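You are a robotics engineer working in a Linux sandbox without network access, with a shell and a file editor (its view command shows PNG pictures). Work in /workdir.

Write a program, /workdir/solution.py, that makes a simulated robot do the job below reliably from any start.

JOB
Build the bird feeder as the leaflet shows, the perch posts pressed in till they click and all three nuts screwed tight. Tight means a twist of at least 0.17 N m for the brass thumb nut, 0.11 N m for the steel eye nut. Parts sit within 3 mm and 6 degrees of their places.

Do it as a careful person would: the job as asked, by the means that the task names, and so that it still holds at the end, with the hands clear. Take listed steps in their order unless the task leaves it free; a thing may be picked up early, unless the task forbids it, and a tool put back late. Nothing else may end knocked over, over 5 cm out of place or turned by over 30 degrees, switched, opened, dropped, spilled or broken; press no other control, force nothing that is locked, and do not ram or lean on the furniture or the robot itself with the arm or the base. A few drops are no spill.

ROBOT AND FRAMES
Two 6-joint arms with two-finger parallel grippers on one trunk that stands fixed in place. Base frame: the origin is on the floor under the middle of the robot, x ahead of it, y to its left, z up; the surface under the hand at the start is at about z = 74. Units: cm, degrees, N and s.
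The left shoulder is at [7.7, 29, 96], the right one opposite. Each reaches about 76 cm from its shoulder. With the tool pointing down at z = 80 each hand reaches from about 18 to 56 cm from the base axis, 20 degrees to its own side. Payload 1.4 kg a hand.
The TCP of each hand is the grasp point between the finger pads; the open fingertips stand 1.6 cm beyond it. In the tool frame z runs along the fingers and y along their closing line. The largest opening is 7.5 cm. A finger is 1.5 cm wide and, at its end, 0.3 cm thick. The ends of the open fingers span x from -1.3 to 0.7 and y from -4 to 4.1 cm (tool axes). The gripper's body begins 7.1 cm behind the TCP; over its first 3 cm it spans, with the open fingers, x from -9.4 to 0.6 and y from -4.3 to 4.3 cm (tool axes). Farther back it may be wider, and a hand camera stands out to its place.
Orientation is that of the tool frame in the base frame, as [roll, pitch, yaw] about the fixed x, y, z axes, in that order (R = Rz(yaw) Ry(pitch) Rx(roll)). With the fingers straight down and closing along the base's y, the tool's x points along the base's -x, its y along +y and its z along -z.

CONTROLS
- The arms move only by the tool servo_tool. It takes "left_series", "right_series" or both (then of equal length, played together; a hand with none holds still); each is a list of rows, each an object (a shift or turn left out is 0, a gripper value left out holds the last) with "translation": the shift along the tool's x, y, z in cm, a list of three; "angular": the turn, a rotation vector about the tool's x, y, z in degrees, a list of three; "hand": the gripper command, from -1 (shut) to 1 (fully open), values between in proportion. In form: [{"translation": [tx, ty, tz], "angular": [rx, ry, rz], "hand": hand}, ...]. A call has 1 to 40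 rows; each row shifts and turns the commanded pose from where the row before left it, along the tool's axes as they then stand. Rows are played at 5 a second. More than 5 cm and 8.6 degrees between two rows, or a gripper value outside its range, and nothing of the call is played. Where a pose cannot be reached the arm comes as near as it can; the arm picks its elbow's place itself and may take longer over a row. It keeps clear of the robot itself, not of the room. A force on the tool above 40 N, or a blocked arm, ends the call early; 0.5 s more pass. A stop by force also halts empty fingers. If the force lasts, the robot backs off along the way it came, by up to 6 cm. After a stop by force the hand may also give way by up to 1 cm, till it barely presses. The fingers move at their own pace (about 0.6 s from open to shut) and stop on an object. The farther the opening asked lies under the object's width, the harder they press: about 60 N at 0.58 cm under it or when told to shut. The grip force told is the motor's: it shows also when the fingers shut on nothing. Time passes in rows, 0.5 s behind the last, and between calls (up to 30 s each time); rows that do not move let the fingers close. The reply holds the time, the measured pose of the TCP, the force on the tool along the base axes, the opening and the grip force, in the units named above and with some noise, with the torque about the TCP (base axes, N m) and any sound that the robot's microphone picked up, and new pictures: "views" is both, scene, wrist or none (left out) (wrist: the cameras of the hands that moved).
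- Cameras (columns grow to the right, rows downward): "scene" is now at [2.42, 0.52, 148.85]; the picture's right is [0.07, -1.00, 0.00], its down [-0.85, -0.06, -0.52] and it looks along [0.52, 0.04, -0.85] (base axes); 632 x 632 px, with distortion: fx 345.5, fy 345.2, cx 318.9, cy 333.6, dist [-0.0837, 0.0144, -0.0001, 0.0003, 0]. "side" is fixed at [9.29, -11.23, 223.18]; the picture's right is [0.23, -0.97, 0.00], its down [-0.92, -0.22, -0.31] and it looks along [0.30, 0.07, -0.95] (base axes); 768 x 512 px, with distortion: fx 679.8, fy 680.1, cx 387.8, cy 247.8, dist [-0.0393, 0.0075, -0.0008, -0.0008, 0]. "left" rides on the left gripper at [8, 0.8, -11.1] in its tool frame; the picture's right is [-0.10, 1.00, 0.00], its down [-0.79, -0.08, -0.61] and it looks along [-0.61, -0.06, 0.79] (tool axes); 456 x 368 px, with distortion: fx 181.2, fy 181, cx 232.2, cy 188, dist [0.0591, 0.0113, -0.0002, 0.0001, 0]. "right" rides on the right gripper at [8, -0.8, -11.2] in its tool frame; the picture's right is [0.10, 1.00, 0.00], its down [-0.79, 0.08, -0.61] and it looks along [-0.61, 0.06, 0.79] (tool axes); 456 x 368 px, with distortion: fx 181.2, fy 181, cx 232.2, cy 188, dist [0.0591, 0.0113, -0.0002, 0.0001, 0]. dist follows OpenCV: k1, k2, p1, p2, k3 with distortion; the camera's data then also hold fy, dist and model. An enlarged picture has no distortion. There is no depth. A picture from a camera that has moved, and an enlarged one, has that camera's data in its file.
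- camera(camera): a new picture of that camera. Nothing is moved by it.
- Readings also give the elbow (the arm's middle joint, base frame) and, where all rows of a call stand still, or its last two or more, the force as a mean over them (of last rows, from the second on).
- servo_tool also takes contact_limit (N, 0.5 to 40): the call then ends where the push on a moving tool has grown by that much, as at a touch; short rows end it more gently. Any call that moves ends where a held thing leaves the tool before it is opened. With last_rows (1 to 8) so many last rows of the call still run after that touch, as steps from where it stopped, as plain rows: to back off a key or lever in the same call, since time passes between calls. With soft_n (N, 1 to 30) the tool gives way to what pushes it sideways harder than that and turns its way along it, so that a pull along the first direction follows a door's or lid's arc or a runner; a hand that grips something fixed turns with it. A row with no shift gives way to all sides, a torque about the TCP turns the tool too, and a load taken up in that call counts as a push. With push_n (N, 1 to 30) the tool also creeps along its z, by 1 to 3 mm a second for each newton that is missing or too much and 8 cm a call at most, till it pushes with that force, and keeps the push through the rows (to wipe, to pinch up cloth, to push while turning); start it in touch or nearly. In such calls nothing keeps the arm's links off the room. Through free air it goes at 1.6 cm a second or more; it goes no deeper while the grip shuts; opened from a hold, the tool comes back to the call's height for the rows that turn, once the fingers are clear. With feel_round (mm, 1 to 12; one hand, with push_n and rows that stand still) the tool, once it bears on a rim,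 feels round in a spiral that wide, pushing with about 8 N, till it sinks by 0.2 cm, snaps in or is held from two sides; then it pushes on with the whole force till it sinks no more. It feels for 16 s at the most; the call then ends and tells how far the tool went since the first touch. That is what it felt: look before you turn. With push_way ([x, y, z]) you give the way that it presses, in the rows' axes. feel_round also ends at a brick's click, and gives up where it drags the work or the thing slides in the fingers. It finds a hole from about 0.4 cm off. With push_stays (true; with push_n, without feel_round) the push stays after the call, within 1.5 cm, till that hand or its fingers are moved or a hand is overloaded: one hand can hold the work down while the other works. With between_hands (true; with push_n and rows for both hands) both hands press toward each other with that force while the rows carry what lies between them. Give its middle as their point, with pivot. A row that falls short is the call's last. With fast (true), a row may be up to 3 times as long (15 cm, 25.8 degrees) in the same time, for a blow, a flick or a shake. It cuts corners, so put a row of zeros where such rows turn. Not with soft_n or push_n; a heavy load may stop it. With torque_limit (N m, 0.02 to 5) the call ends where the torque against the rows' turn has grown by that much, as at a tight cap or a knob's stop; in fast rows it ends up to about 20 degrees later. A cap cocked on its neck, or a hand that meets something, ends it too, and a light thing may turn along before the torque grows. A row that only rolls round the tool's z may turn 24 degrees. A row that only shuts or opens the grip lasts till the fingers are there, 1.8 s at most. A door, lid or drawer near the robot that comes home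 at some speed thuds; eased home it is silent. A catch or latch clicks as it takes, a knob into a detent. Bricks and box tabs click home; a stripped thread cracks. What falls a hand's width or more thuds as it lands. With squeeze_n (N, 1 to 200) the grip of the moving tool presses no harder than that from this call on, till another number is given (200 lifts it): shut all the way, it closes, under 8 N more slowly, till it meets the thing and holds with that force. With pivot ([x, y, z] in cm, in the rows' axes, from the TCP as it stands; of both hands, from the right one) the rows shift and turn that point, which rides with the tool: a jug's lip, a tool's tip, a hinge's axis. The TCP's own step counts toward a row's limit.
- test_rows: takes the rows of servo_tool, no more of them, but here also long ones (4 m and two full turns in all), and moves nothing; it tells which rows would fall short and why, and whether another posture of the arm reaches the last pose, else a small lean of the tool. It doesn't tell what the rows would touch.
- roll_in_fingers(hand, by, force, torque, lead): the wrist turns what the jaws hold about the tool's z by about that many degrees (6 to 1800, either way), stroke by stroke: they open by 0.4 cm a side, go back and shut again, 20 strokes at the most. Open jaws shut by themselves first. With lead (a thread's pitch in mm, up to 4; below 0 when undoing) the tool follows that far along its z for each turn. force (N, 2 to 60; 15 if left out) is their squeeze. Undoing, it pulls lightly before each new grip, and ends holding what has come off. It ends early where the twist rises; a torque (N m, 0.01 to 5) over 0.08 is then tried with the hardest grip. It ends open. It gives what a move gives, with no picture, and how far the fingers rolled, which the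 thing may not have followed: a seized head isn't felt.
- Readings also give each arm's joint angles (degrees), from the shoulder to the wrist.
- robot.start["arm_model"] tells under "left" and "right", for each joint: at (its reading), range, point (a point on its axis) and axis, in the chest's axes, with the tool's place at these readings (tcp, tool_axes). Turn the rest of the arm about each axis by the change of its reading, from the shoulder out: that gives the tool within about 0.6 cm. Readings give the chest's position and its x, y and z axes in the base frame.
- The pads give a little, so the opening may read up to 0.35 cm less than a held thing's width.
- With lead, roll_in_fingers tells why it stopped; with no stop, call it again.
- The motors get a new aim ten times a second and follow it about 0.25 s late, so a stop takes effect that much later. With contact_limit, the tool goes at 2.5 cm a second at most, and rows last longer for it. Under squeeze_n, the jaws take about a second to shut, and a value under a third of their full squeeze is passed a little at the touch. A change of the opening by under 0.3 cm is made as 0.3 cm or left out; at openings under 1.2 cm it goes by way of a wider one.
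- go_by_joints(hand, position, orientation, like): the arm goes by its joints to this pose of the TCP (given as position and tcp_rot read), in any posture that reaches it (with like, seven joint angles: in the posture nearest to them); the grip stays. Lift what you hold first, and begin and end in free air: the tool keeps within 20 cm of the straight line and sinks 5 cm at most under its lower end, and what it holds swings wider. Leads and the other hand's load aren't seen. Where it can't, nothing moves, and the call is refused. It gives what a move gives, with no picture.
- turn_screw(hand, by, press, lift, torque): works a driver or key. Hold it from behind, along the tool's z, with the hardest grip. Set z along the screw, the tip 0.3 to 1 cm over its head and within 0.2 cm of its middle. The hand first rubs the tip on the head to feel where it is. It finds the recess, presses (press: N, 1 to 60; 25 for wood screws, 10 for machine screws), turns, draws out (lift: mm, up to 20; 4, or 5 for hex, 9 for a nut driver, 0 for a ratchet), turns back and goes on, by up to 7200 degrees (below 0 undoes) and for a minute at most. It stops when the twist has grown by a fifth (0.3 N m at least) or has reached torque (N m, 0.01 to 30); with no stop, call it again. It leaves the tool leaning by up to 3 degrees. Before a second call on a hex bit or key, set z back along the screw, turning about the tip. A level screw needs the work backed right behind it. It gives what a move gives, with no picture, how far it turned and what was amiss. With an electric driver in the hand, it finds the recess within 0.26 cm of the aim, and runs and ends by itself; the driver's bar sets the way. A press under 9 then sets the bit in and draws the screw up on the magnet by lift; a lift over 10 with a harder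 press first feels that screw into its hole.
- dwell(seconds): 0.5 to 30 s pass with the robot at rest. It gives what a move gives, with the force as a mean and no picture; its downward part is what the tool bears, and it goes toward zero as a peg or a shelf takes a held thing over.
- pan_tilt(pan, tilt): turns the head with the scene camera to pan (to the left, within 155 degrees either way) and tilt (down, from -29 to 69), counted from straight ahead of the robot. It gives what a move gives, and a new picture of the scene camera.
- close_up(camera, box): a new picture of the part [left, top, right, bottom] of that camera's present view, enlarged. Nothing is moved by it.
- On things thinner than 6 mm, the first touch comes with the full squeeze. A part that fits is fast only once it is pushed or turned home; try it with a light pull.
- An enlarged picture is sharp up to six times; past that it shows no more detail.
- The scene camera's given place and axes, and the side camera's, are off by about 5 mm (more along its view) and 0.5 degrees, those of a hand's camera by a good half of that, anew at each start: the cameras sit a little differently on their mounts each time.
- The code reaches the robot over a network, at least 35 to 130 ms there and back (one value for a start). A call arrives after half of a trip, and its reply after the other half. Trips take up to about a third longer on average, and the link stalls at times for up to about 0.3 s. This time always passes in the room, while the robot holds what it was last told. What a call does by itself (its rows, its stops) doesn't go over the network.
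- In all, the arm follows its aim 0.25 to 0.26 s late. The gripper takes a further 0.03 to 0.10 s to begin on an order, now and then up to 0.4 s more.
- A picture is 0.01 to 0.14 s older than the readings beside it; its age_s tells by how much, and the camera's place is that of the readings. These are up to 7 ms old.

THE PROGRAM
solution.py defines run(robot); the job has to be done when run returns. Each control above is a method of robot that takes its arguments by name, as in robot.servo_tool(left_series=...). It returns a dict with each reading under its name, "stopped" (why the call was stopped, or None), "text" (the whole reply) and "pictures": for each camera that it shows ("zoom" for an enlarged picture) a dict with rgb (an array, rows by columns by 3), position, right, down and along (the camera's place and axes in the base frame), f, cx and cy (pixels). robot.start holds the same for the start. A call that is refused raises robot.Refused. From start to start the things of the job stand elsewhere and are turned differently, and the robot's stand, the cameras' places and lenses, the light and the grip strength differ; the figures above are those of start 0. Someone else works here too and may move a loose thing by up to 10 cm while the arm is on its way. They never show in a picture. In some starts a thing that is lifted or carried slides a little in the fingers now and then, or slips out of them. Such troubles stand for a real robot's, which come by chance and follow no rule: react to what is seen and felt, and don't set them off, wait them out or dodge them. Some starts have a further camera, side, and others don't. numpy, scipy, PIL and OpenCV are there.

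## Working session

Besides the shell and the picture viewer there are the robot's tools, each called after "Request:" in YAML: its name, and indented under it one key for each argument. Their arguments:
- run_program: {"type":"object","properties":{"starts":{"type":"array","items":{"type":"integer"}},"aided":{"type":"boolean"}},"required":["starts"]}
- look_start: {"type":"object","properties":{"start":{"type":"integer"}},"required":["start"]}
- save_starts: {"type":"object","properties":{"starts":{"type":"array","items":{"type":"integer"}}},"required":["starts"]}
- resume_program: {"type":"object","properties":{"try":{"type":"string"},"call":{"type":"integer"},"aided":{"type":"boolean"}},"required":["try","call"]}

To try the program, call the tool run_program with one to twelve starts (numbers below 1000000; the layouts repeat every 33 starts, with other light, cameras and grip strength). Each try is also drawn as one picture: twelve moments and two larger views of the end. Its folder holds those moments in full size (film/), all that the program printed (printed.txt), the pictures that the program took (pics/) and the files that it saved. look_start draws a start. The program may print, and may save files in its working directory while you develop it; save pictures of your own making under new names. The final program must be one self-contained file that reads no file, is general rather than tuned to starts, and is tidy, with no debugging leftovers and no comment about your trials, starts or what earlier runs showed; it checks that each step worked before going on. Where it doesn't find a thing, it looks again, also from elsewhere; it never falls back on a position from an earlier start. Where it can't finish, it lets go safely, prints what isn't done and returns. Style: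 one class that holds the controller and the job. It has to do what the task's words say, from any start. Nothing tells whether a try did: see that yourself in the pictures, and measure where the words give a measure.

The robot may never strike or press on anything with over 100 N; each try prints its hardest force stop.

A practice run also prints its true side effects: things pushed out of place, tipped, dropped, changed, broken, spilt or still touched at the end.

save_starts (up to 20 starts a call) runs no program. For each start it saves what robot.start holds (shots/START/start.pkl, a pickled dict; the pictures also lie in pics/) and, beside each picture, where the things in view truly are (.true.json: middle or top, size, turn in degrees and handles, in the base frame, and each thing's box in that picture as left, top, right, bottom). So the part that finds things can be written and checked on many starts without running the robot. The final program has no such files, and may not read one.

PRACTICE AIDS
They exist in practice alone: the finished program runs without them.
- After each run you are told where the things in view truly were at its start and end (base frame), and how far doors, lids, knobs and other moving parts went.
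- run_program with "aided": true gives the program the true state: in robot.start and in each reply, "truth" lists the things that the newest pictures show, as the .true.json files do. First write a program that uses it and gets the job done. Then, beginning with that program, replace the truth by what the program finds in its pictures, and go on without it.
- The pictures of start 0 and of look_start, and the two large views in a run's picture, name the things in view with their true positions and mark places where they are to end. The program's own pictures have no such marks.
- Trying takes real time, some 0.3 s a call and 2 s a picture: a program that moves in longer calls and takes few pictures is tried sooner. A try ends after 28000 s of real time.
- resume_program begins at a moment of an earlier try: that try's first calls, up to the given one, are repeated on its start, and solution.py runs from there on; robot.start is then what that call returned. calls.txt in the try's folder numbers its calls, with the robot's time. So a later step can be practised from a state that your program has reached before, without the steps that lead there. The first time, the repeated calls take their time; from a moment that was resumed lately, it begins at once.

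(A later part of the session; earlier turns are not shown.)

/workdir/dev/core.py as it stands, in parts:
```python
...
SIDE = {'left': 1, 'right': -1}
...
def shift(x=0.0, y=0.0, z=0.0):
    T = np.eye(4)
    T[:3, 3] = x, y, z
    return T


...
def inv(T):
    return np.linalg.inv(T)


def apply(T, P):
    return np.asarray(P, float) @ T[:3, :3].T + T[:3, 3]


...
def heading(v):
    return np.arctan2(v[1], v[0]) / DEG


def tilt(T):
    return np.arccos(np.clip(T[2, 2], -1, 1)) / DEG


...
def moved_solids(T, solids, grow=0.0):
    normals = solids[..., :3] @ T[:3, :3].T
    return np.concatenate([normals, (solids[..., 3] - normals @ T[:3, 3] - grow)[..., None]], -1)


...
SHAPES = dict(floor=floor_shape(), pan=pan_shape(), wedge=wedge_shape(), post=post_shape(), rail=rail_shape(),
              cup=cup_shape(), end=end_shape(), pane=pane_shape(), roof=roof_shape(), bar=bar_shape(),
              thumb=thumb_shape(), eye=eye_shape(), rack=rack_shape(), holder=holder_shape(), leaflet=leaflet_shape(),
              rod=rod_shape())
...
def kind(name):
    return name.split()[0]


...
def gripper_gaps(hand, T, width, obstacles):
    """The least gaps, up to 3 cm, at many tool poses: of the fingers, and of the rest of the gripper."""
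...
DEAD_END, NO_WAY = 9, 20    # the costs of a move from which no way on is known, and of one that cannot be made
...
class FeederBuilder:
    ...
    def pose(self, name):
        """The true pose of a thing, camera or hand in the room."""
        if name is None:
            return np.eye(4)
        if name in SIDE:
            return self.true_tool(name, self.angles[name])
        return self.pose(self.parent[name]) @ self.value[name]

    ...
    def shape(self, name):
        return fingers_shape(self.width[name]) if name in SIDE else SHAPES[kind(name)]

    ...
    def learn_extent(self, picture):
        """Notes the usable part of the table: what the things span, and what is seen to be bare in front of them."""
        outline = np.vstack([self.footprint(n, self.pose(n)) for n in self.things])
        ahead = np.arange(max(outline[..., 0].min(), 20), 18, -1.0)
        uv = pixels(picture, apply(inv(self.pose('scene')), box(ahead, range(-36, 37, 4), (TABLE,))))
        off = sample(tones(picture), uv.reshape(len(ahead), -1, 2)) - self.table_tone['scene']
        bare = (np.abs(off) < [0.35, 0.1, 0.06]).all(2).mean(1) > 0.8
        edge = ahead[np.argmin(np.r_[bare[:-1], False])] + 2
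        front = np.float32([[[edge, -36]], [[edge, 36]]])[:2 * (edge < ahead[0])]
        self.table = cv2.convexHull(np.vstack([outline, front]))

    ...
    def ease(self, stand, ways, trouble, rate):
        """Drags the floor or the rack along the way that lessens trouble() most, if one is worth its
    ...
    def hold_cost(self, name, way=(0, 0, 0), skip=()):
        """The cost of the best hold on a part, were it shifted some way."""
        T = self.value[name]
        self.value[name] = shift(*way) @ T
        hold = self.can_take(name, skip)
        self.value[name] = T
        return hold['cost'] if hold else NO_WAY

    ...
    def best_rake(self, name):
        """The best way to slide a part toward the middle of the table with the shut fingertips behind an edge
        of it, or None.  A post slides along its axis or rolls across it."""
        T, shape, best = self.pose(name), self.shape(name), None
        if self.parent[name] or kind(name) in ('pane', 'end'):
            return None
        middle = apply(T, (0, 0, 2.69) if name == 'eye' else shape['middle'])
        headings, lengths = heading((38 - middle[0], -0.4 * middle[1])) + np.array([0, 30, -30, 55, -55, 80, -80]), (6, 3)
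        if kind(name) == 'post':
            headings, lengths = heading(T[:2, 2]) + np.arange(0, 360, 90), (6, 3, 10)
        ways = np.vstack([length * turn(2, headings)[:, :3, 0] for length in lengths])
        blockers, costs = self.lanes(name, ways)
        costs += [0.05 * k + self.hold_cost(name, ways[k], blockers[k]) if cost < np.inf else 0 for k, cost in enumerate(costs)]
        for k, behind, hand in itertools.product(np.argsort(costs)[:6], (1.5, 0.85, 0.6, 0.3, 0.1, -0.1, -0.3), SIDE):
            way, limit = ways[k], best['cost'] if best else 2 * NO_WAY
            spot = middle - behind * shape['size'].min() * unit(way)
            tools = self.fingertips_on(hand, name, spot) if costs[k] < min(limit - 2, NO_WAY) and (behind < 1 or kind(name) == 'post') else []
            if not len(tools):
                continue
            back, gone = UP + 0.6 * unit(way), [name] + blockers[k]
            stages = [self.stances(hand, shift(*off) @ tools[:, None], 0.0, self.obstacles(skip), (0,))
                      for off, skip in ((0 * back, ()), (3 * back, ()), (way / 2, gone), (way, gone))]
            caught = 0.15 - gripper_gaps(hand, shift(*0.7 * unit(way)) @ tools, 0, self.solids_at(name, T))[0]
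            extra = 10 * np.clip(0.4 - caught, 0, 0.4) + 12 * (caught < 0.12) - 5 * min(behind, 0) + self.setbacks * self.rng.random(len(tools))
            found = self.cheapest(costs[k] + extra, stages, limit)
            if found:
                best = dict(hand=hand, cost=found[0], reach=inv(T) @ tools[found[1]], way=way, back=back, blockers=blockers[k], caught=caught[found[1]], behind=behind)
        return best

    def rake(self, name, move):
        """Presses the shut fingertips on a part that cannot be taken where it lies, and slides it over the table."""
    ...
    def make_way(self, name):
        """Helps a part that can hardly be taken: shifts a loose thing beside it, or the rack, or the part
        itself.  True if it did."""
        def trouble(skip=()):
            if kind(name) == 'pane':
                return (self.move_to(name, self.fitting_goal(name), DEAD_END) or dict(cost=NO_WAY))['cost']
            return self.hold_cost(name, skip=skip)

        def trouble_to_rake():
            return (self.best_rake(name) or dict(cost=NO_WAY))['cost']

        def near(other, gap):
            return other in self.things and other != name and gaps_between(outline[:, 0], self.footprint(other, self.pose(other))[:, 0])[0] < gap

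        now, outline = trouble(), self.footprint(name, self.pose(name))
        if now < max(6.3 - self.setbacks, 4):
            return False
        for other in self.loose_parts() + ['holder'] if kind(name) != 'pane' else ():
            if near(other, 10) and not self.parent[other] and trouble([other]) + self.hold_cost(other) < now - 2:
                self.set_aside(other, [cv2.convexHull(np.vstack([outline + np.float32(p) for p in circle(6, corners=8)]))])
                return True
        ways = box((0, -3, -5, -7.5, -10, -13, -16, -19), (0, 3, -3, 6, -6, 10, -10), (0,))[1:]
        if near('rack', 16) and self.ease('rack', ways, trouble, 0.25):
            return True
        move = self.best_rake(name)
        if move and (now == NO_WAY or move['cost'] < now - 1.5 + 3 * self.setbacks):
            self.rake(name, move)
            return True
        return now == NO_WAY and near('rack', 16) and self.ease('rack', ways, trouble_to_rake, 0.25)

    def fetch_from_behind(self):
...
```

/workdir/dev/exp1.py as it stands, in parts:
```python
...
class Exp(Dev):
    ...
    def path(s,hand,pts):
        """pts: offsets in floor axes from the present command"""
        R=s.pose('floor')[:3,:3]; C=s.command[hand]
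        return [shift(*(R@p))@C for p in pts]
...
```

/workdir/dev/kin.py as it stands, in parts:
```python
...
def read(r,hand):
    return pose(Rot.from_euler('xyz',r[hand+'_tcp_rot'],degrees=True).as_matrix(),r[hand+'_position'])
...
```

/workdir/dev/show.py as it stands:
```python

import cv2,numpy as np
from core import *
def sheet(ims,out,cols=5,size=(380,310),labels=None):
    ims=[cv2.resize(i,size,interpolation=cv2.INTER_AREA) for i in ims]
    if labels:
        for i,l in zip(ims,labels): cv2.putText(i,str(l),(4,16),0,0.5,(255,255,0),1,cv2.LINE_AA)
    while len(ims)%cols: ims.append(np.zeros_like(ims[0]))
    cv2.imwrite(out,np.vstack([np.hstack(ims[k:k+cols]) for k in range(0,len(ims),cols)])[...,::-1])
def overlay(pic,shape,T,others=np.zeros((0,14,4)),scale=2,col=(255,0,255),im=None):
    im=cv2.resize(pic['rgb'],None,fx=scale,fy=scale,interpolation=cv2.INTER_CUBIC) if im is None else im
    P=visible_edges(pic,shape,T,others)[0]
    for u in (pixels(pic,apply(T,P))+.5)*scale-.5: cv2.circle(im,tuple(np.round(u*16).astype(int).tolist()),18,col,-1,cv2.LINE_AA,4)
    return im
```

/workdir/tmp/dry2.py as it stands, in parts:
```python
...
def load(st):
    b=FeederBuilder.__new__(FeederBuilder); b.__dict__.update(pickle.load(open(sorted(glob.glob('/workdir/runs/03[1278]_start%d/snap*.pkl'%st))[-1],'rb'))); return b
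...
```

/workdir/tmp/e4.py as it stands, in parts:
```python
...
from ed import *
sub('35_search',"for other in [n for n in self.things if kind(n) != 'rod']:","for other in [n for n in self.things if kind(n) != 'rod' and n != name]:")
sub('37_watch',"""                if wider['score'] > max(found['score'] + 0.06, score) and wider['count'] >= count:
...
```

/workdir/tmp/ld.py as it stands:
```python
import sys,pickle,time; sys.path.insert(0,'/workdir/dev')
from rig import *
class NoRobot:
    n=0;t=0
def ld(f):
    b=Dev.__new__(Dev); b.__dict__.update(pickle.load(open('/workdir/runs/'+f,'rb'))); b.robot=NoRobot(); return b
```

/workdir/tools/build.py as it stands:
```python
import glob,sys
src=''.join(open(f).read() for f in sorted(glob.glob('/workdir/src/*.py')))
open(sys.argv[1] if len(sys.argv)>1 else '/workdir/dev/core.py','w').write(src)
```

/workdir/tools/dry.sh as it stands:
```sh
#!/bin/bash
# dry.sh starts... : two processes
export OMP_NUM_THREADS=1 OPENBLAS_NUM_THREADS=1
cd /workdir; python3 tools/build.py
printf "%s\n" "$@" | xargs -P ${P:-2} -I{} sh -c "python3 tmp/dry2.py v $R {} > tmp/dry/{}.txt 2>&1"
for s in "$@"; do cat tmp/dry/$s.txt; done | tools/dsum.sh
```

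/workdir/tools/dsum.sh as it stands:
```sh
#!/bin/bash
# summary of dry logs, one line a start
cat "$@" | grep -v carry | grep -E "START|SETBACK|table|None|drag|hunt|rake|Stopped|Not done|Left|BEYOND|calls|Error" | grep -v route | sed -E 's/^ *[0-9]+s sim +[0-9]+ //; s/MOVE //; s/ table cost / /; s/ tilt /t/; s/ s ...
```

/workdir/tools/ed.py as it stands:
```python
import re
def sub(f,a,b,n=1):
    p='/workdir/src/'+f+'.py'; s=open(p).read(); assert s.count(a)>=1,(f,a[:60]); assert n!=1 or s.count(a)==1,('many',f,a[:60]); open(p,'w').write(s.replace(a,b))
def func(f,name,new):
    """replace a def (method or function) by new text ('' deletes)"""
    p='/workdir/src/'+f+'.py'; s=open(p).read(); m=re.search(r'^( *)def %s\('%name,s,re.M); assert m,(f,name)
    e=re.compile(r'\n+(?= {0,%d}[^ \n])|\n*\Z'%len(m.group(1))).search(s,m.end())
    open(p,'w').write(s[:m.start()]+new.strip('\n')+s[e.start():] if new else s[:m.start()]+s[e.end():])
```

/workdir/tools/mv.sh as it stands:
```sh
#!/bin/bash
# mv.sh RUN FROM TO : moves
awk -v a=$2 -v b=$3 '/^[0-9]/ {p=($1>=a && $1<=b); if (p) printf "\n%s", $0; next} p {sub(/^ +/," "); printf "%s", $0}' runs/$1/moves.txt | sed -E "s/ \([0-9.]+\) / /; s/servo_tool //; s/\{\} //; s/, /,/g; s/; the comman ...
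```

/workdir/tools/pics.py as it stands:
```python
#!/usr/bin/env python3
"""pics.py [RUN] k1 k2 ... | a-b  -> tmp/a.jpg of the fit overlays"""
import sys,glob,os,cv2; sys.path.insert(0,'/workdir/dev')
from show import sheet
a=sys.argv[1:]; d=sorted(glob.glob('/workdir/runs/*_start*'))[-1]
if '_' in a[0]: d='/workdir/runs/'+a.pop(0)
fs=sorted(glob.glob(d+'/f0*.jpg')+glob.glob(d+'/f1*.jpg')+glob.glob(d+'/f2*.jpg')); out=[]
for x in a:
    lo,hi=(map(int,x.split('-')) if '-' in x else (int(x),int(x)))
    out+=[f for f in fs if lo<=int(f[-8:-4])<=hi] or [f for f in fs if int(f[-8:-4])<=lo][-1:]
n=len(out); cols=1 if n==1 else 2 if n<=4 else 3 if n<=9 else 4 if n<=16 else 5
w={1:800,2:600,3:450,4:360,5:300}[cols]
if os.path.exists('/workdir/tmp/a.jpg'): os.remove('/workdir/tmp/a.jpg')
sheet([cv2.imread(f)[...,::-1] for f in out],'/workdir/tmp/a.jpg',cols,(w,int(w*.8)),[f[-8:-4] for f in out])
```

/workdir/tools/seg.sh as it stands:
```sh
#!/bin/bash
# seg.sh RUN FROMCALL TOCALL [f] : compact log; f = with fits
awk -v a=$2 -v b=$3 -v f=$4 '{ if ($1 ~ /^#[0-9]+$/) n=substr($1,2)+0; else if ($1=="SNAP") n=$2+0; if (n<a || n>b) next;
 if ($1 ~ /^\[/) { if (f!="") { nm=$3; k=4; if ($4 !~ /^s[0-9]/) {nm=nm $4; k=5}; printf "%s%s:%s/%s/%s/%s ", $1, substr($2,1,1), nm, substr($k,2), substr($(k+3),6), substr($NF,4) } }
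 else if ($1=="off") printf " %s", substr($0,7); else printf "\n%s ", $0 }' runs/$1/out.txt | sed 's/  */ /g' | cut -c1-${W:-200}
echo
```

View /workdir/tmp/a.jpg

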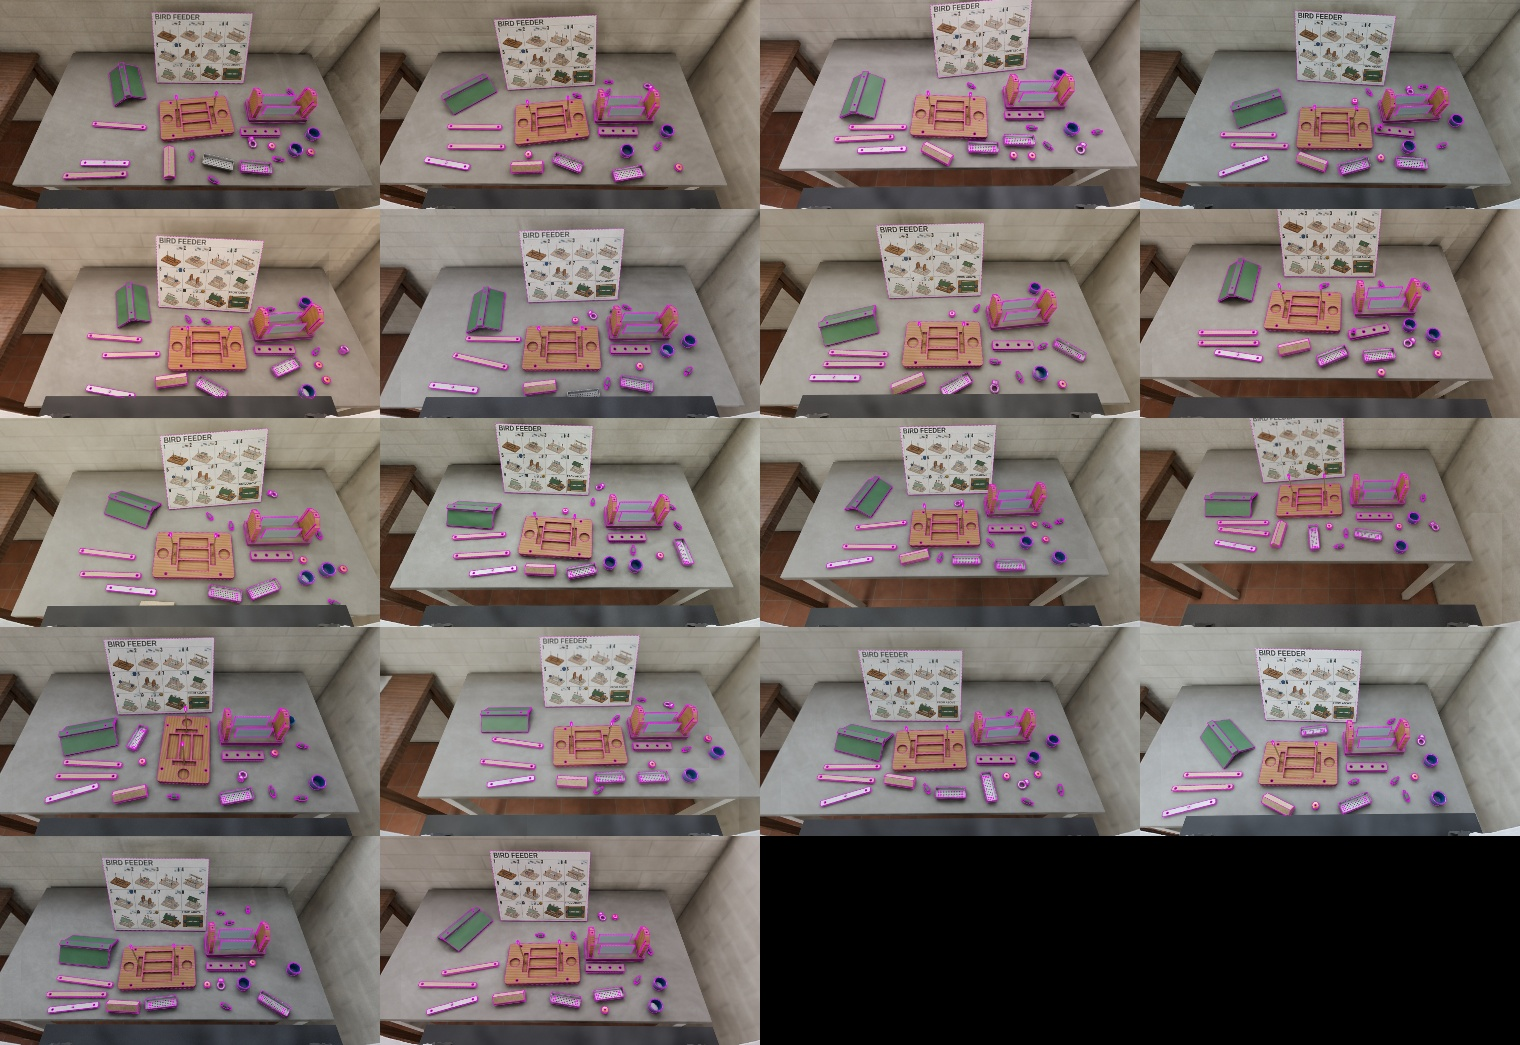

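```bash
cd /workdir && cat > tmp/e5.py <<'EOF'
import sys; sys.path.insert(0,'tools')
from ed import *
sub('35_search',"""        self.table = cv2.convexHull(np.vstack([outline, front]))""","""        back = np.float32([[[outline[..., 0].max() - 6, y]] for y in (outline[..., 1].min(), outline[..., 1].max())])
        self.table = cv2.convexHull(np.vstack([outline, front, back]))""")
sub('60_room',"12 * (caught < 0.12)","12 * (caught < 0.2)")
sub('60_room',"(1.5, 0.85, 0.6, 0.3, 0.1, -0.1, -0.3)","(1.5, 0.9, 0.6, 0.3, 0.1, -0.1, -0.3)")
sub('60_room',"""        if move and (now == NO_WAY or move['cost'] < now - 1.5 + 3 * self.setbacks):
            self.rake(name, move)
            return True
        return now == NO_WAY and near('rack', 16) and self.ease('rack', ways, trouble_to_rake, 0.25)
""","""        if now == NO_WAY and near('rack', 16) and (not move or move['cost'] > NO_WAY) and self.ease('rack', ways, trouble_to_rake, 0.25):
            return True
        if not move or (now < NO_WAY and move['cost'] > now - 1.5 + 3 * self.setbacks):
            return False
        self.rake(name, move)
        return True
""")
sub('60_room',"            return (self.best_rake(name) or dict(cost=NO_WAY))['cost']","            return min((self.best_rake(name) or dict(cost=NO_WAY))['cost'], NO_WAY)")
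EOF
python3 tmp/e5.py && python3 tools/build.py && cat > tmp/far2.py <<'EOF'
exec(open('/workdir/tmp/ld.py').read())
def L(f):
    b=ld(f); b.gap=dict(b.width); b.setbacks=0; b.mirages=[]; t=b.table[:,0]; b.table=cv2.convexHull(np.vstack([t,np.float32([[t[:,0].max()-6,t[:,1].min()],[t[:,0].max()-6,t[:,1].max()]])])); return b
def show(b,n):
    t=time.time(); m=b.best_rake(n); T=b.pose(n)
    print(n,apply(T,b.shape(n)['middle']),'hold %.1f'%b.hold_cost(n),m and ('cost %.1f'%m['cost'],m['hand'],m['way'],m['blockers'],'caught %.2f behind %.2f tilt %.0f'%(m['caught'],m['behind'],180-tilt(T@m['reach'])),'tip',apply(T@m['reach'],(-0.1,0,1.6))),'%.1fs'%(time.time()-t))
b=L('039_start12/snap0060.pkl')
for n in ('post 2','eye','cup 1','cup 2'):
    if n in b.things: b.things.remove(n)
show(b,'post 4')
for k in range(2): b.value['rack']=shift(0,3,0)@b.value['rack']; show(b,'post 4')
for f,n in (('039_start5/snap0043.pkl','eye'),('039_start6/snap0043.pkl','eye'),('044_start38/snap0595.pkl','eye'),('044_start34/snap0045.pkl','wedge'),('039_start1/snap0062.pkl','wedge')):
    b=L(f); print(f); show(b,n)
EOF
python3 tmp/far2.py
```

```text
post 4 [ 78.23 -38.85  74.78] hold 20.0 None 3.9s
post 4 [ 78.23 -38.85  74.78] hold 20.0 ('cost 17.4', 'right', array([-3.06, -9.52,  0.  ]), [], 'caught 0.33 behind 0.90 tilt 63', 'tip', array([ 78.75, -37.45,  75.68])) 4.2s
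post 4 [ 78.23 -38.85  74.78] hold 20.0 ('cost 15.2', 'right', array([-3.06, -9.52,  0.  ]), [], 'caught 0.44 behind 0.90 tilt 60', 'tip', array([ 78.75, -37.47,  75.57])) 3.6s
039_start5/snap0043.pkl
eye [ 76.84 -14.76  74.78] hold 20.0 None 0.3s
039_start6/snap0043.pkl
eye [67.2  -3.41 74.78] hold 8.9 ('cost 9.2', 'right', array([-1.28, -5.86,  0.  ]), [], 'caught 0.40 behind 0.10 tilt 48', 'tip', array([67.18, -2.65, 75.09])) 16.6s
044_start38/snap0595.pkl
eye [ 77.36 -14.93  74.79] hold 20.0 None 1.3s
044_start34/snap0045.pklTraceback (most recent call last):
  File "/workdir/tmp/far2.py", line 13, in <module>
    b=L(f); print(f); show(b,n)
                      ~~~~^^^^^
  File "/workdir/tmp/far2.py", line 5, in show
    t=time.time(); m=b.best_rake(n); T=b.pose(n)
                     ~~~~~~~~~~~^^^
  File "/workdir/dev/core.py", line 2841, in best_rake
    T, shape, best = self.pose(name), self.shape(name), None
                     ~~~~~~~~~^^^^^^
  File "/workdir/dev/core.py", line 1117, in pose
    return self.pose(self.parent[name]) @ self.value[name]
                     ~~~~~~~~~~~^^^^^^
KeyError: 'wedge'
```

```bash
cd /workdir && (W=700 tools/dry.sh 12 5 6 1 > tmp/dry_a.txt 2>&1 &) ; W=330 tools/seg.sh 044_start34 45 130 | head -40; W=300 tools/seg.sh 044_start34 415 445 | head -30
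```

```text
SNAP 45 ('learn_hands', ()) t=38 wall 107 cpu 10 {'servo_tool': 21, 'pan_tilt': 4, 'close_up': 66} 
#55 38s confirm wedge [ 0.2 -0.39 0.17 -0.39] needs 0.49 colour 0.33 part 1.00 
#56 38s confirm wedge [0.3 0.28] needs 0.50 colour 0.72 part 1.00 
missing ['wedge'] 
hunted; missing ['wedge'] 
#61 52s confirm wedge [0.81 0.81] needs 0.41 colour 0.52 part 1.00 
hunted; missing [] 
#61 52s None 
#61 52s rake wedge left 7.486609253069033 [ 5.84 -1.37 0. ] 54.999999999999986 
#69 90s before closing [-0.11 0.05 -0.06 0. -0. -0. ] [-0.6, 0.4, 0.5] 
#70 92s closed 1.96 1.98 
#72 93s in hand [ 0.09 -0. 0.06 0.12 -0.26 0.05] 
#72 93s carry bar zmax 80 
#77 99s put [ 0.01 -0.11 0. 0. 0. 0.01] [-1.4, -0.4, 0.3] 
#82 106s SETBACK out of reach [('install', 2957), ('make_way', 2882), ('rake', 2837), ('travel', 2138), ('go', 2112), ('insist', 2132)] 
SNAP 82 setback t=106 wall 232 cpu 46 {'servo_tool': 61, 'pan_tilt': 4, 'close_up': 94} 
missing [] 
#95 116s None 
#95 116s rake wedge left 4.059379675791968 [5.75 1.72 0. ] 45.0 
#103 156s pressed [-0.06 -0.05 -0.07] [0.0, 1.0, 0.9] 
#104 157s pressed [-0.11 0.03 -0.36] [-0.8, 1.2, 1.6] 
#105 159s pressed [-0.25 -0. -0.46] [-0.3, 0.3, 1.7] 
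#106 160s pressed [-0.39 0.06 -0.61] [0.3, 0.4, 2.9] 
#107 161s pressed [-0.54 0.08 -0.78] [-0.6, -0.1, 7.9] 
#108 165s raked None [-1.4, 0.4, 3.6] 
missing [] 
#119 173s MOVE wedge left fit cost 4.6 w3.9 tilt 7 slant 15 to [37.2 0.04 75.23] grasp at [-4.69 0. 2.6 ] 
#126 187s before closing [-0.06 0. 0.11 -0.01 0. -0. ] [0.5, 0.9, 0.2] 
#127 189s closed 3.85 3.94 
#129 190s in hand [ 0.33 0.04 -0.09 0.33 0.42 0.74] 
#130 190s carry wedge RRT off [0.06 0.19 1.01 0.06 0.17 1. ] off [0.02 0.26 0.75 0.02 0.24 0.64]


SNAP 415 ('fasten', ('post 2',)) t=606 wall 1069 cpu 132 {'servo_tool': 609, 'pan_tilt': 4, 'close_up': 278, 'go_by_joints': 1} 
#415 606s MOVE post 1 left table cost 9.1 w1.6 tilt 40 slant 46 to [25. 17. 74.] grasp at [0. 0.99 2.9 ] 
#424 620s before closing [ 0. 0.04 -0.03 -0.01 0. 0.01] [4.2, -0.1, 1.8] 
#425 622s closed 1.47 1.59 
#427 624s in hand [ 0.15 0.04 -1.11 -0.01 3.45 0.01] 
#427 624s carry post 1 zmax 82 
#430 630s SETBACK the left arm is too short for a pose [('install', 2961), ('carry_out', 2351), ('deliver', 2358), ('put_down', 2337), ('glide', 1355), ('commanded', 1350)] 
SNAP 430 setback t=630 wall 1100 cpu 137 {'servo_tool': 627, 'pan_tilt': 4, 'close_up': 285, 'go_by_joints': 1} 
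#431 632s carry post 1 zmax 92 
missing [] 
#443 642s carry post 1 zmax 93 off [-0.01 -0.03 1.04] off [ 0.16 -0.14 0.5 ] off [ 0.28 -0.13 0.44]
```

```bash
cd /workdir && tools/mv.sh 044_start34 80 84 | cut -c1-330;  tools/mv.sh 044_start34 426 432 | cut -c1-250; W=420 tools/seg.sh 044_start34 443 560 | head -60
```

```text
80 102.9 rows[5] l p[44.54,28.44,79.71] F[0.1,0.1,-1.5] M[-0.01,-0.02,0.05] w3.15 f0.1 lag l 0.20 0.32
82 106.0 rows[11] l p[19.03,13.33,80.76] F[0.7,0.3,-0.3] M[0.0,0.0,-0.03] w0.0 f44.3 left hand out of reach,approached as far as the arm can: row 11 (row 11: the arm would meet the robot's body; short by 0.5 cm and 1.0 d
83 107.0 rows[1] l p[18.96,13.35,80.81] F[0.9,-0.7,-0.3] M[0.0,-0.02,0.0] w1.21 f0.1 lag l 0.09 0.10
84 108.6 rows[5] l p[18.98,13.32,84.71] F[0.3,0.5,-1.4] M[-0.02,0.03,0.02] w1.21 f0.1 lag l 0.08 0.09


426 623.5 rows[4] l p[55.93,-6.94,81.12] F[3.5,-1.7,-0.1] M[-0.03,-0.03,-0.03] w1.47 f41.9 lag l 0.12 0.43
428 629.6 rows[25] l p[51.99,-7.84,82.52] F[-3.8,0.5,0.5] M[0.04,-0.03,-0.03] w1.45 f42.7 lag l 0.16 0.73
431 631.5 rows[4] l p[51.92,-7.81,86.5] F[3.6,-0.9,-0.7] M[-0.03,0.02,-0.05] w1.45 f41.8 lag l 0.11 0.23
432 640.3 rows[40] l p[-4.02,51.5,89.25] F[0.7,0.1,0.0] M[0.01,-0.02,0.01] w1.45 f41.9


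#443 642s carry post 1 zmax 93 off [-0.01 -0.03 1.04] off [ 0.16 -0.14 0.5 ] off [ 0.28 -0.13 0.44]
#456 667s probed 0.29 [0.3, 1.4, 5.0] [0.05, 0.05, -0.03] off [ 0. -0.08 1.19] off [ 0.25 -0.06 0.4 ] off [ 0.32 -0.04 0.42]
#464 677s probed 0.31 [2.8, 1.4, 3.7] [0.06, 0.03, -0.01] off [-0.11 -0.16 0.86] off [ 0.02 -0.03 0.54] off [ 0.19 -0.11 0.52] off [ 0.28 -0.17 0.41]
#473 686s probed 0.32 [-2.1, 2.3, 4.0] [0.05, 0.01, -0.02] off [0.07 0.04 0.94] off [0.32 0.07 0.72]
#480 695s probed 0.01 [-2.6, 1.7, 4.9] [0.5, -0.05, -0.02] off [-0.25 -0.07 0.9 ] off [-0.06 0.13 0.66]
#487 704s probed 0.07 [2.1, 0.4, 4.8] [0.62, -0.04, 0.04] off [ 0.07 -0.15 0.95] off [ 0.11 -0.04 0.66]
#493 709s probed 0.07 [2.5, 0.6, 6.6] [0.88, -0.04, 0.02] off [0.08 0.17 1.02] off [0.15 0.08 0.63]
#499 717s probed 0.1 [-1.9, 1.4, 5.6] [0.64, -0.04, 0.06] off [-0.29 -0.11 0.9 ] off [-0. 0.03 0.65] off [ 0.05 -0.01 0.6 ]
#507 727s probed 0.13 [0.5, 2.4, 10.0] [1.06, -0.03, 0.02] off [0.21 0.05 0.88] off [0.2 0.13 0.62]
#514 733s probed 0.11 [-2.3, 1.9, 5.3] [0.59, -0.03, 0.05] 
#517 734s SETBACK post 1 does not go in [('install', 2946), ('deliver', 2358), ('fit_in', 2506), ('lead_in', 2469)] 
SNAP 517 setback t=734 wall 1275 cpu 145 {'servo_tool': 747, 'pan_tilt': 4, 'close_up': 329, 'go_by_joints': 1} 
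#518 736s pulled 0.09 [0.0, 0.8, -0.4] 
#519 737s pulled 0.43 [0.9, 0.0, -0.5] 
#520 738s pulled 0.65 [-0.1, -0.2, -1.0] 
#521 739s carry post 1 zmax 94 
missing [] 
#532 750s carry post 1 zmax 103 
#539 769s put [-0.31 -0.01 0.16 -0.01 0.01 -0.01] [0.4, -0.6, 4.2] 
#543 772s MOVE post 1 left table cost 9.1 w0.8 tilt 45 slant 0 to [25. 17. 74.] grasp at [0. 0.88 4.15] 
#553 785s before closing [ 0.03 -0.02 -0.05 -0. 0. -0.01] [-1.7, 3.5, 0.8] 
#554 786s closed 1.45 0.79 
#556 788s closed 1.45 0.79 
#558 790s closed 1.45 0.79 
#560 792s in hand [ 0.03 -0.02 0. -0.47 -0.04 -1.93] 
#560 792s carry post 1 zmax 91 
```

```bash
cd /workdir && W=330 tools/seg.sh 044_start58 585 720 | head -48
```

```text
#585 736s left at [True] True 
SNAP 585 ('install', ('cup',)) t=736 wall 1317 cpu 101 {'servo_tool': 842, 'pan_tilt': 2, 'close_up': 327} 
#585 736s MOVE cup 1 right fit cost 0.6 w4.8 tilt 0 slant 0 to [41.49 6.92 74.99] grasp at [-0.1 -0.03 2.55] 
#593 746s before closing [-0.02 -0.03 -0.01 0. 0. 0. ] [-0.2, -0.4, 0.3] 
#594 749s closed 4.73 4.82 
#596 750s in hand [ 0.1 0. 0.18 0.15 0.4 -0. ] 
#597 750s carry cup 1 zmax 84 off [-0.01 -0. 0.97] off [-0.12 -0.01 0.4 ] off [-0.12 -0.09 0.26]
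#607 768s probed 0.47 [-3.8, -0.8, 4.9] [-0.02, -0.05, 0.0] off [-0.16 -0.24 1.07] off [ 0.08 -0.25 0.59]
#614 777s probed 0.14 [-5.5, -0.9, 5.2] [0.03, -0.28, -0.17] off [-0.05 0.05 0.98] off [-0.03 0.01 0.61]
#620 781s probed 0.12 [-1.2, 1.9, 5.6] [-0.09, -0.15, -0.13] off [-0.24 -0. 1.03] off [-0.11 0.17 0.54]
#627 790s probed 0.19 [-0.6, 2.9, 5.6] [-0.27, -0.13, -0.14] off [ 0.05 -0.02 1.12] off [0.19 0.05 0.58]
#634 799s probed 0.15 [-3.5, -2.1, 4.0] [-0.06, 0.05, -0.01] off [-0.06 0.11 1.07] off [-0.17 -0.08 0.32]
#639 803s probed 0.41 [-0.4, 2.8, 4.3] [-0.02, -0.04, -0.01] off [-0.15 -0.2 1.19] off [-0.09 -0.13 0.57]
#646 812s probed 0.16 [0.2, 5.8, 9.3] [-0.72, -0.01, -0.08] off [0.26 0.22 0.98] off [0.29 0.28 0.73]
#653 820s probed 0.0 [1.0, 2.2, 7.2] [-0.07, 0.08, 0.0] off [-0.21 0.07 0.96] off [-0.17 0.08 0.64]
#660 826s probed 0.09 [-2.0, 2.1, 8.0] [-0.24, 0.01, -0.08] 
#663 827s SETBACK cup 1 does not go in [('install', 2961), ('carry_out', 2351), ('deliver', 2358), ('fit_in', 2506), ('lead_in', 2469)] 
SNAP 663 setback t=827 wall 1508 cpu 107 {'servo_tool': 986, 'pan_tilt': 2, 'close_up': 362} 
#664 828s pulled 0.09 [-3.8, 0.1, -1.3] 
#665 829s pulled 0.34 [-4.3, 0.5, -0.7] 
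#666 830s pulled 0.44 [0.8, 2.6, -0.8] 
#667 831s pulled 0.61 [-1.8, 0.5, -2.0] 
#668 832s carry cup 1 zmax 95 
missing [] 
#679 843s SETBACK cup 1 sits badly in the fingers [('install', 2946), ('deliver', 2357)] 
SNAP 679 setback t=843 wall 1553 cpu 111 {'servo_tool': 1014, 'pan_tilt': 2, 'close_up': 374} 
missing [] 
#688 843s carry cup 1 zmax 87 
#693 860s put [-0.04 0.09 0.04 0. -0. 0. ] [-1.1, -0.8, 7.1] 
#697 863s MOVE cup 1 right fit cost 0.7 w4.8 tilt 15 slant 0 to [45.12 5.8 75. ] grasp at [ 0.02 -0.03 2.86] 
#706 872s before closing [-0.02 0.1 -0.06 -0. -0. -0. ] [-1.5, -0.3, 0.1] 
#707 874s closed 4.75 4.82 
#709 876s in hand [ 0.01 0. 0.1 0.22 -0.19 0.06] 
#710 876s carry cup 1 zmax 85 off [0. 0.01 0.99] off [0.02 0.26 0.61]
#719 891s probed 0.12 [-2.2, -1.3, 4.3] [-0.1, 0.02, -0.01] off [ 0. -0.04 1.2 ] off [-0.07 -0.02 0.04]
```

```bash
cd /workdir && W=600 tools/seg.sh 044_start58 597 622 f; tools/mv.sh 044_start58 597 616 | cut -c1-150; python3 - <<'EOF'
exec(open('/workdir/tmp/ld.py').read())
for f in ('0585','0663','0679'):
    b=ld('044_start58/snap%s.pkl'%f); print(f,b.pose('floor')[:3,3],heading(b.pose('floor')[:2,0]))
EOF
```

```text
#597 750s carry cup 1 zmax 84 [389]s:floor/0.81/0.01/0 [390]r:ALL/0.63/0.25/3 [391]r:floor/0.82/0.10/1 [392]r:cup1/0.68/0.05/2 [393]s:floor/0.78/0.02/0 [394]s:cup1/0.00/0.00/0 [395]r:floor/0.64/0.09/2 [396]r:cup1/0.75/0.01/1 off [-0.01 -0. 0.97] off [-0.12 -0.01 0.4 ] off [-0.12 -0.09 0.26]
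#607 768s probed 0.47 [-3.8, -0.8, 4.9] [-0.02, -0.05, 0.0] [397]s:floor/0.82/0.02/0 [398]r:floor/0.67/0.13/5 [399]r:cup1/0.70/0.11/4 off [-0.16 -0.24 1.07] off [ 0.08 -0.25 0.59]
#614 777s probed 0.14 [-5.5, -0.9, 5.2] [0.03, -0.28, -0.17] [400]s:floor/0.83/0.14/9 [401]r:floor/0.69/0.20/5 [402]r:cup1/0.70/0.04/12 off [-0.05 0.05 0.98] off [-0.03 0.01 0.61]
#620 781s probed 0.12 [-1.2, 1.9, 5.6] [-0.09, -0.15, -0.13] [403]s:floor/0.82/0.35/68 [404]r:floor/0.66/0.03/1 [405]r:cup1/0.69/0.04/8 off [-0.24 -0. 1.03] off [-0.11 0.17 0.54]


598 758.5 rows[35] r p[41.02,6.0,82.05] F[-2.3,-3.2,-0.8] M[0.03,-0.02,0.01] w4.73 f13.3 lag r 0.14 0.45
602 760.4 rows[3] r p[41.28,5.97,78.45] F[-2.9,-3.6,0.6] M[0.02,-0.02,0.0] w4.73 f13.2 lag r 0.17 0.36
605 761.6 rows[1] r p[41.19,6.09,78.35] F[2.6,3.0,-0.7] M[-0.02,-0.01,0.01] w4.73 f13.7 lag r 0.29 0.25
606 766.5 rows[22] r p[41.18,6.2,77.78] F[-2.1,-2.5,1.8] M[0.01,-0.02,0.03] w4.73 f13.9 lag r 0.02 0.52
607 767.7 rows[3] r p[41.1,6.21,77.64] F[-3.8,-0.8,4.9] M[-0.02,-0.05,0.0] w4.73 f13.2 lag r 0.21 0.51
608 768.6 rows[2] r p[41.1,6.18,77.95] F[0.3,0.1,-0.8] M[0.04,-0.01,0.0] w4.73 f13.5 lag r 0.38 0.52
611 770.2 rows[2] r p[41.29,6.1,78.56] F[-1.1,-1.1,-0.8] M[-0.03,-0.03,-0.03] w4.73 f13.4 lag r 0.13 0.40
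612 770.9 rows[1] r p[40.97,6.12,78.35] F[-4.1,-1.5,-1.6] M[0.01,-0.08,-0.08] w4.73 f13.6 lag r 0.35 0.75
613 771.7 rows[1] r p[41.01,6.15,78.46] F[-4.3,-1.4,0.0] M[0.01,-0.14,-0.1] w4.73 f13.7 lag r 0.49 1.30
614 776.6 rows[22] r p[41.01,5.93,77.98] F[-5.5,-0.9,5.2] M[0.03,-0.28,-0.17] w4.73 f13.3 lag r 0.55 1.60
615 777.6 rows[2] r p[40.99,5.96,78.13] F[-3.6,-1.0,-0.7] M[-0.06,-0.14,-0.07] w4.73 f13.6 lag r 0.46 1.52

0585 [41.53 -4.88 74.06] -89.79303382072553
0663 [43.61 -5.86 74.06] -95.95296110198485
0679 [43.76 -5.93 74.06] -96.56686206079996
```

```bash
cd /workdir && python3 - <<'EOF'
import pickle,sys; sys.path.insert(0,'dev')
from core import *
np.set_printoptions(suppress=True,precision=2,linewidth=200)
for k in (396,399,402,405,408):
    try: d=pickle.load(open('runs/044_start58/f%04d.pkl'%k,'rb'))
    except: continue
    P=d['poses']; Ti=inv(P['right'])
    print(k,[ (n,apply(Ti@P[n],(0,0,16.9)),apply(Ti@P[n],(0,0,9))) for n in ('rod 1','rod 2')], d['width'])
    for n in P:
        if n not in SIDE and kind(n) in SHAPES and n not in('floor','cup 1'):
            c=apply(P[n],SHAPES[kind(n)]['bounds']); obs=list(zip(c.min(1),c.max(1),moved_solids(P[n],SHAPES[kind(n)]['solids'])))
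            g=gripper_gaps('right',P['right'][None],d['width']['right'],obs)
            if min(g[0][0],g[1][0])<2: print('   ',n,g)
EOF
python3 tools/pics.py 044_start58 390 393 395 396 400 401 403 404
```

```text
(no output)
```

View /workdir/tmp/a.jpg

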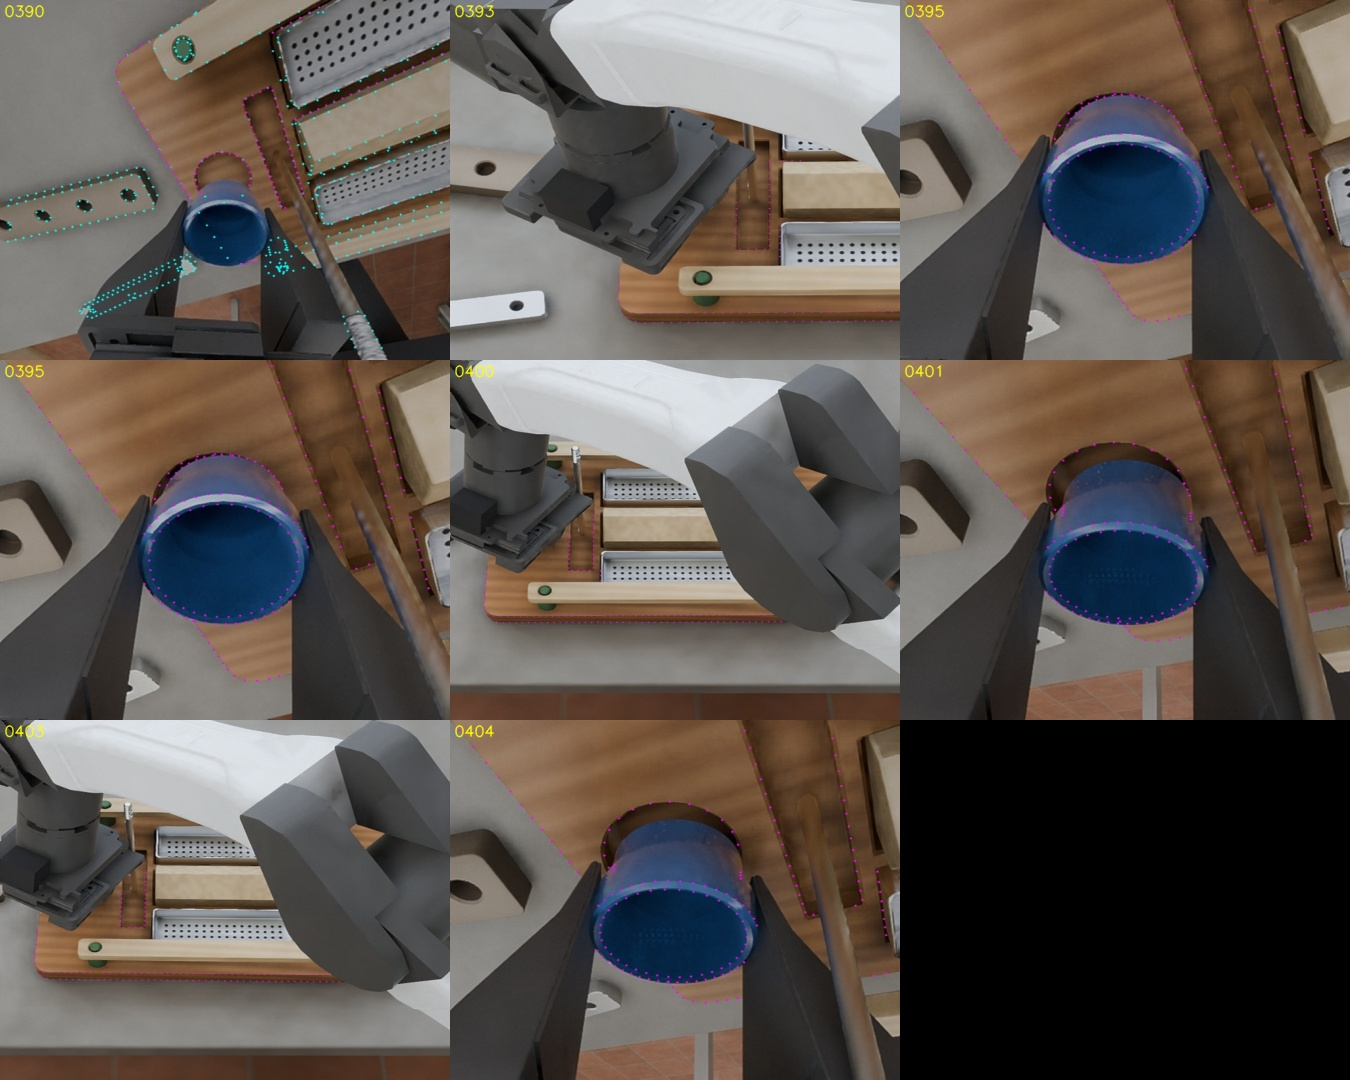

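```bash
cd /workdir && python3 - <<'EOF'
import pickle,sys; sys.path.insert(0,'dev')
from core import *
np.set_printoptions(suppress=True,precision=2,linewidth=200)
for k in range(390,425):
    try: d=pickle.load(open('runs/044_start58/f%04d.pkl'%k,'rb'))
    except: continue
    P=d['poses']; Ti=inv(P['right'])
    print(k,d['pic']['camera'],P['right'][:3,3],[ (n,apply(Ti@P[n],(0,0,16.9)),apply(Ti@P[n],(0,0,10))) for n in ('rod 1','rod 2') if np.linalg.norm((Ti@P[n])[:2,3])<8], d['width']['right'])
    for n in P:
        if n not in SIDE and kind(n) in SHAPES and n not in('floor','cup 1'):
            c=apply(P[n],SHAPES[kind(n)]['bounds']); obs=list(zip(c.min(1),c.max(1),moved_solids(P[n],SHAPES[kind(n)]['solids'])))
            g=gripper_gaps('right',P['right'][None],d['width']['right'],obs)
            if min(g[0][0],g[1][0])<2: print('   ',n,g)
EOF
python3 - <<'EOF'
import cv2
a=cv2.imread('/workdir/runs/044_start58/f0393.jpg'); print(a.shape); cv2.imwrite('/workdir/tmp/a.jpg',cv2.resize(a,None,fx=1.4,fy=1.4))
EOF
```

```text
392 right [41.46  6.69 82.04] [('rod 2', array([ 2.17,  3.52, -8.89]), array([ 2.15,  3.55, -1.99]))] 4.73
    rod 2 (array([1.18]), array([1.2]))
393 scene [41.68  6.76 78.44] [('rod 2', array([  2.  ,   3.78, -12.47]), array([ 1.98,  3.76, -5.57]))] 4.73
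    rod 2 (array([1.05]), array([0.96]))
    rail 1 (array([1.98]), array([3.]))
395 right [41.82  6.56 78.41] [('rod 2', array([  1.78,   3.71, -12.48]), array([ 1.76,  3.67, -5.58]))] 4.73
    rod 2 (array([0.81]), array([0.77]))
    rail 1 (array([1.96]), array([3.]))
398 right [41.56  6.79 77.86] [('rod 2', array([  2.1 ,   3.65, -13.09]), array([ 2.1 ,  3.69, -6.19]))] 4.73
    rod 2 (array([1.15]), array([1.09]))
    rail 1 (array([1.53]), array([3.]))
    post 1 (array([1.9]), array([3.]))
401 right [41.46  6.66 78.  ] [('rod 2', array([ -0.82,   3.48, -13.1 ]), array([ 0.82,  3.48, -6.4 ]))] 4.73
    rod 2 (array([0.12]), array([-0.35]))
404 right [42.04  6.62 77.98] [('rod 2', array([ -0.72,   3.37, -13.18]), array([ 0.83,  3.5 , -6.46]))] 4.73
    rod 2 (array([0.13]), array([-0.32]))
407 right [42.71  6.57 78.  ] [('rod 2', array([ -0.63,   3.31, -13.18]), array([ 0.84,  3.49, -6.44]))] 4.73
    rod 2 (array([0.11]), array([-0.29]))
410 right [43.07  6.24 77.98] [('rod 2', array([  0.09,   3.25, -13.13]), array([ 0.95,  3.42, -6.29]))] 4.73
    rod 2 (array([0.15]), array([-0.08]))
    wedge (array([1.93]), array([3.]))
413 right [42.96  6.46 77.85] [('rod 2', array([ -0.01,   3.43, -13.28]), array([ 0.97,  3.59, -6.46]))] 4.73
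    rod 2 (array([0.17]), array([-0.11]))
416 right [42.83  6.56 77.9 ] [('rod 2', array([ -1.3 ,   3.2 , -13.33]), array([ 0.71,  3.42, -6.74]))] 4.73
    rod 2 (array([0.16]), array([-0.4]))
419 right [43.8   5.83 77.88] [('rod 2', array([ -0.92,   2.99, -13.34]), array([ 0.78,  3.23, -6.65]))] 4.73
    rod 2 (array([0.21]), array([-0.2]))
    wedge (array([1.91]), array([3.]))
422 right [44.65  5.85 77.95] [('rod 2', array([ -0.9 ,   3.03, -13.31]), array([ 0.78,  3.35, -6.63]))] 4.73
    rod 2 (array([0.16]), array([-0.28]))
(948, 948, 3)
```

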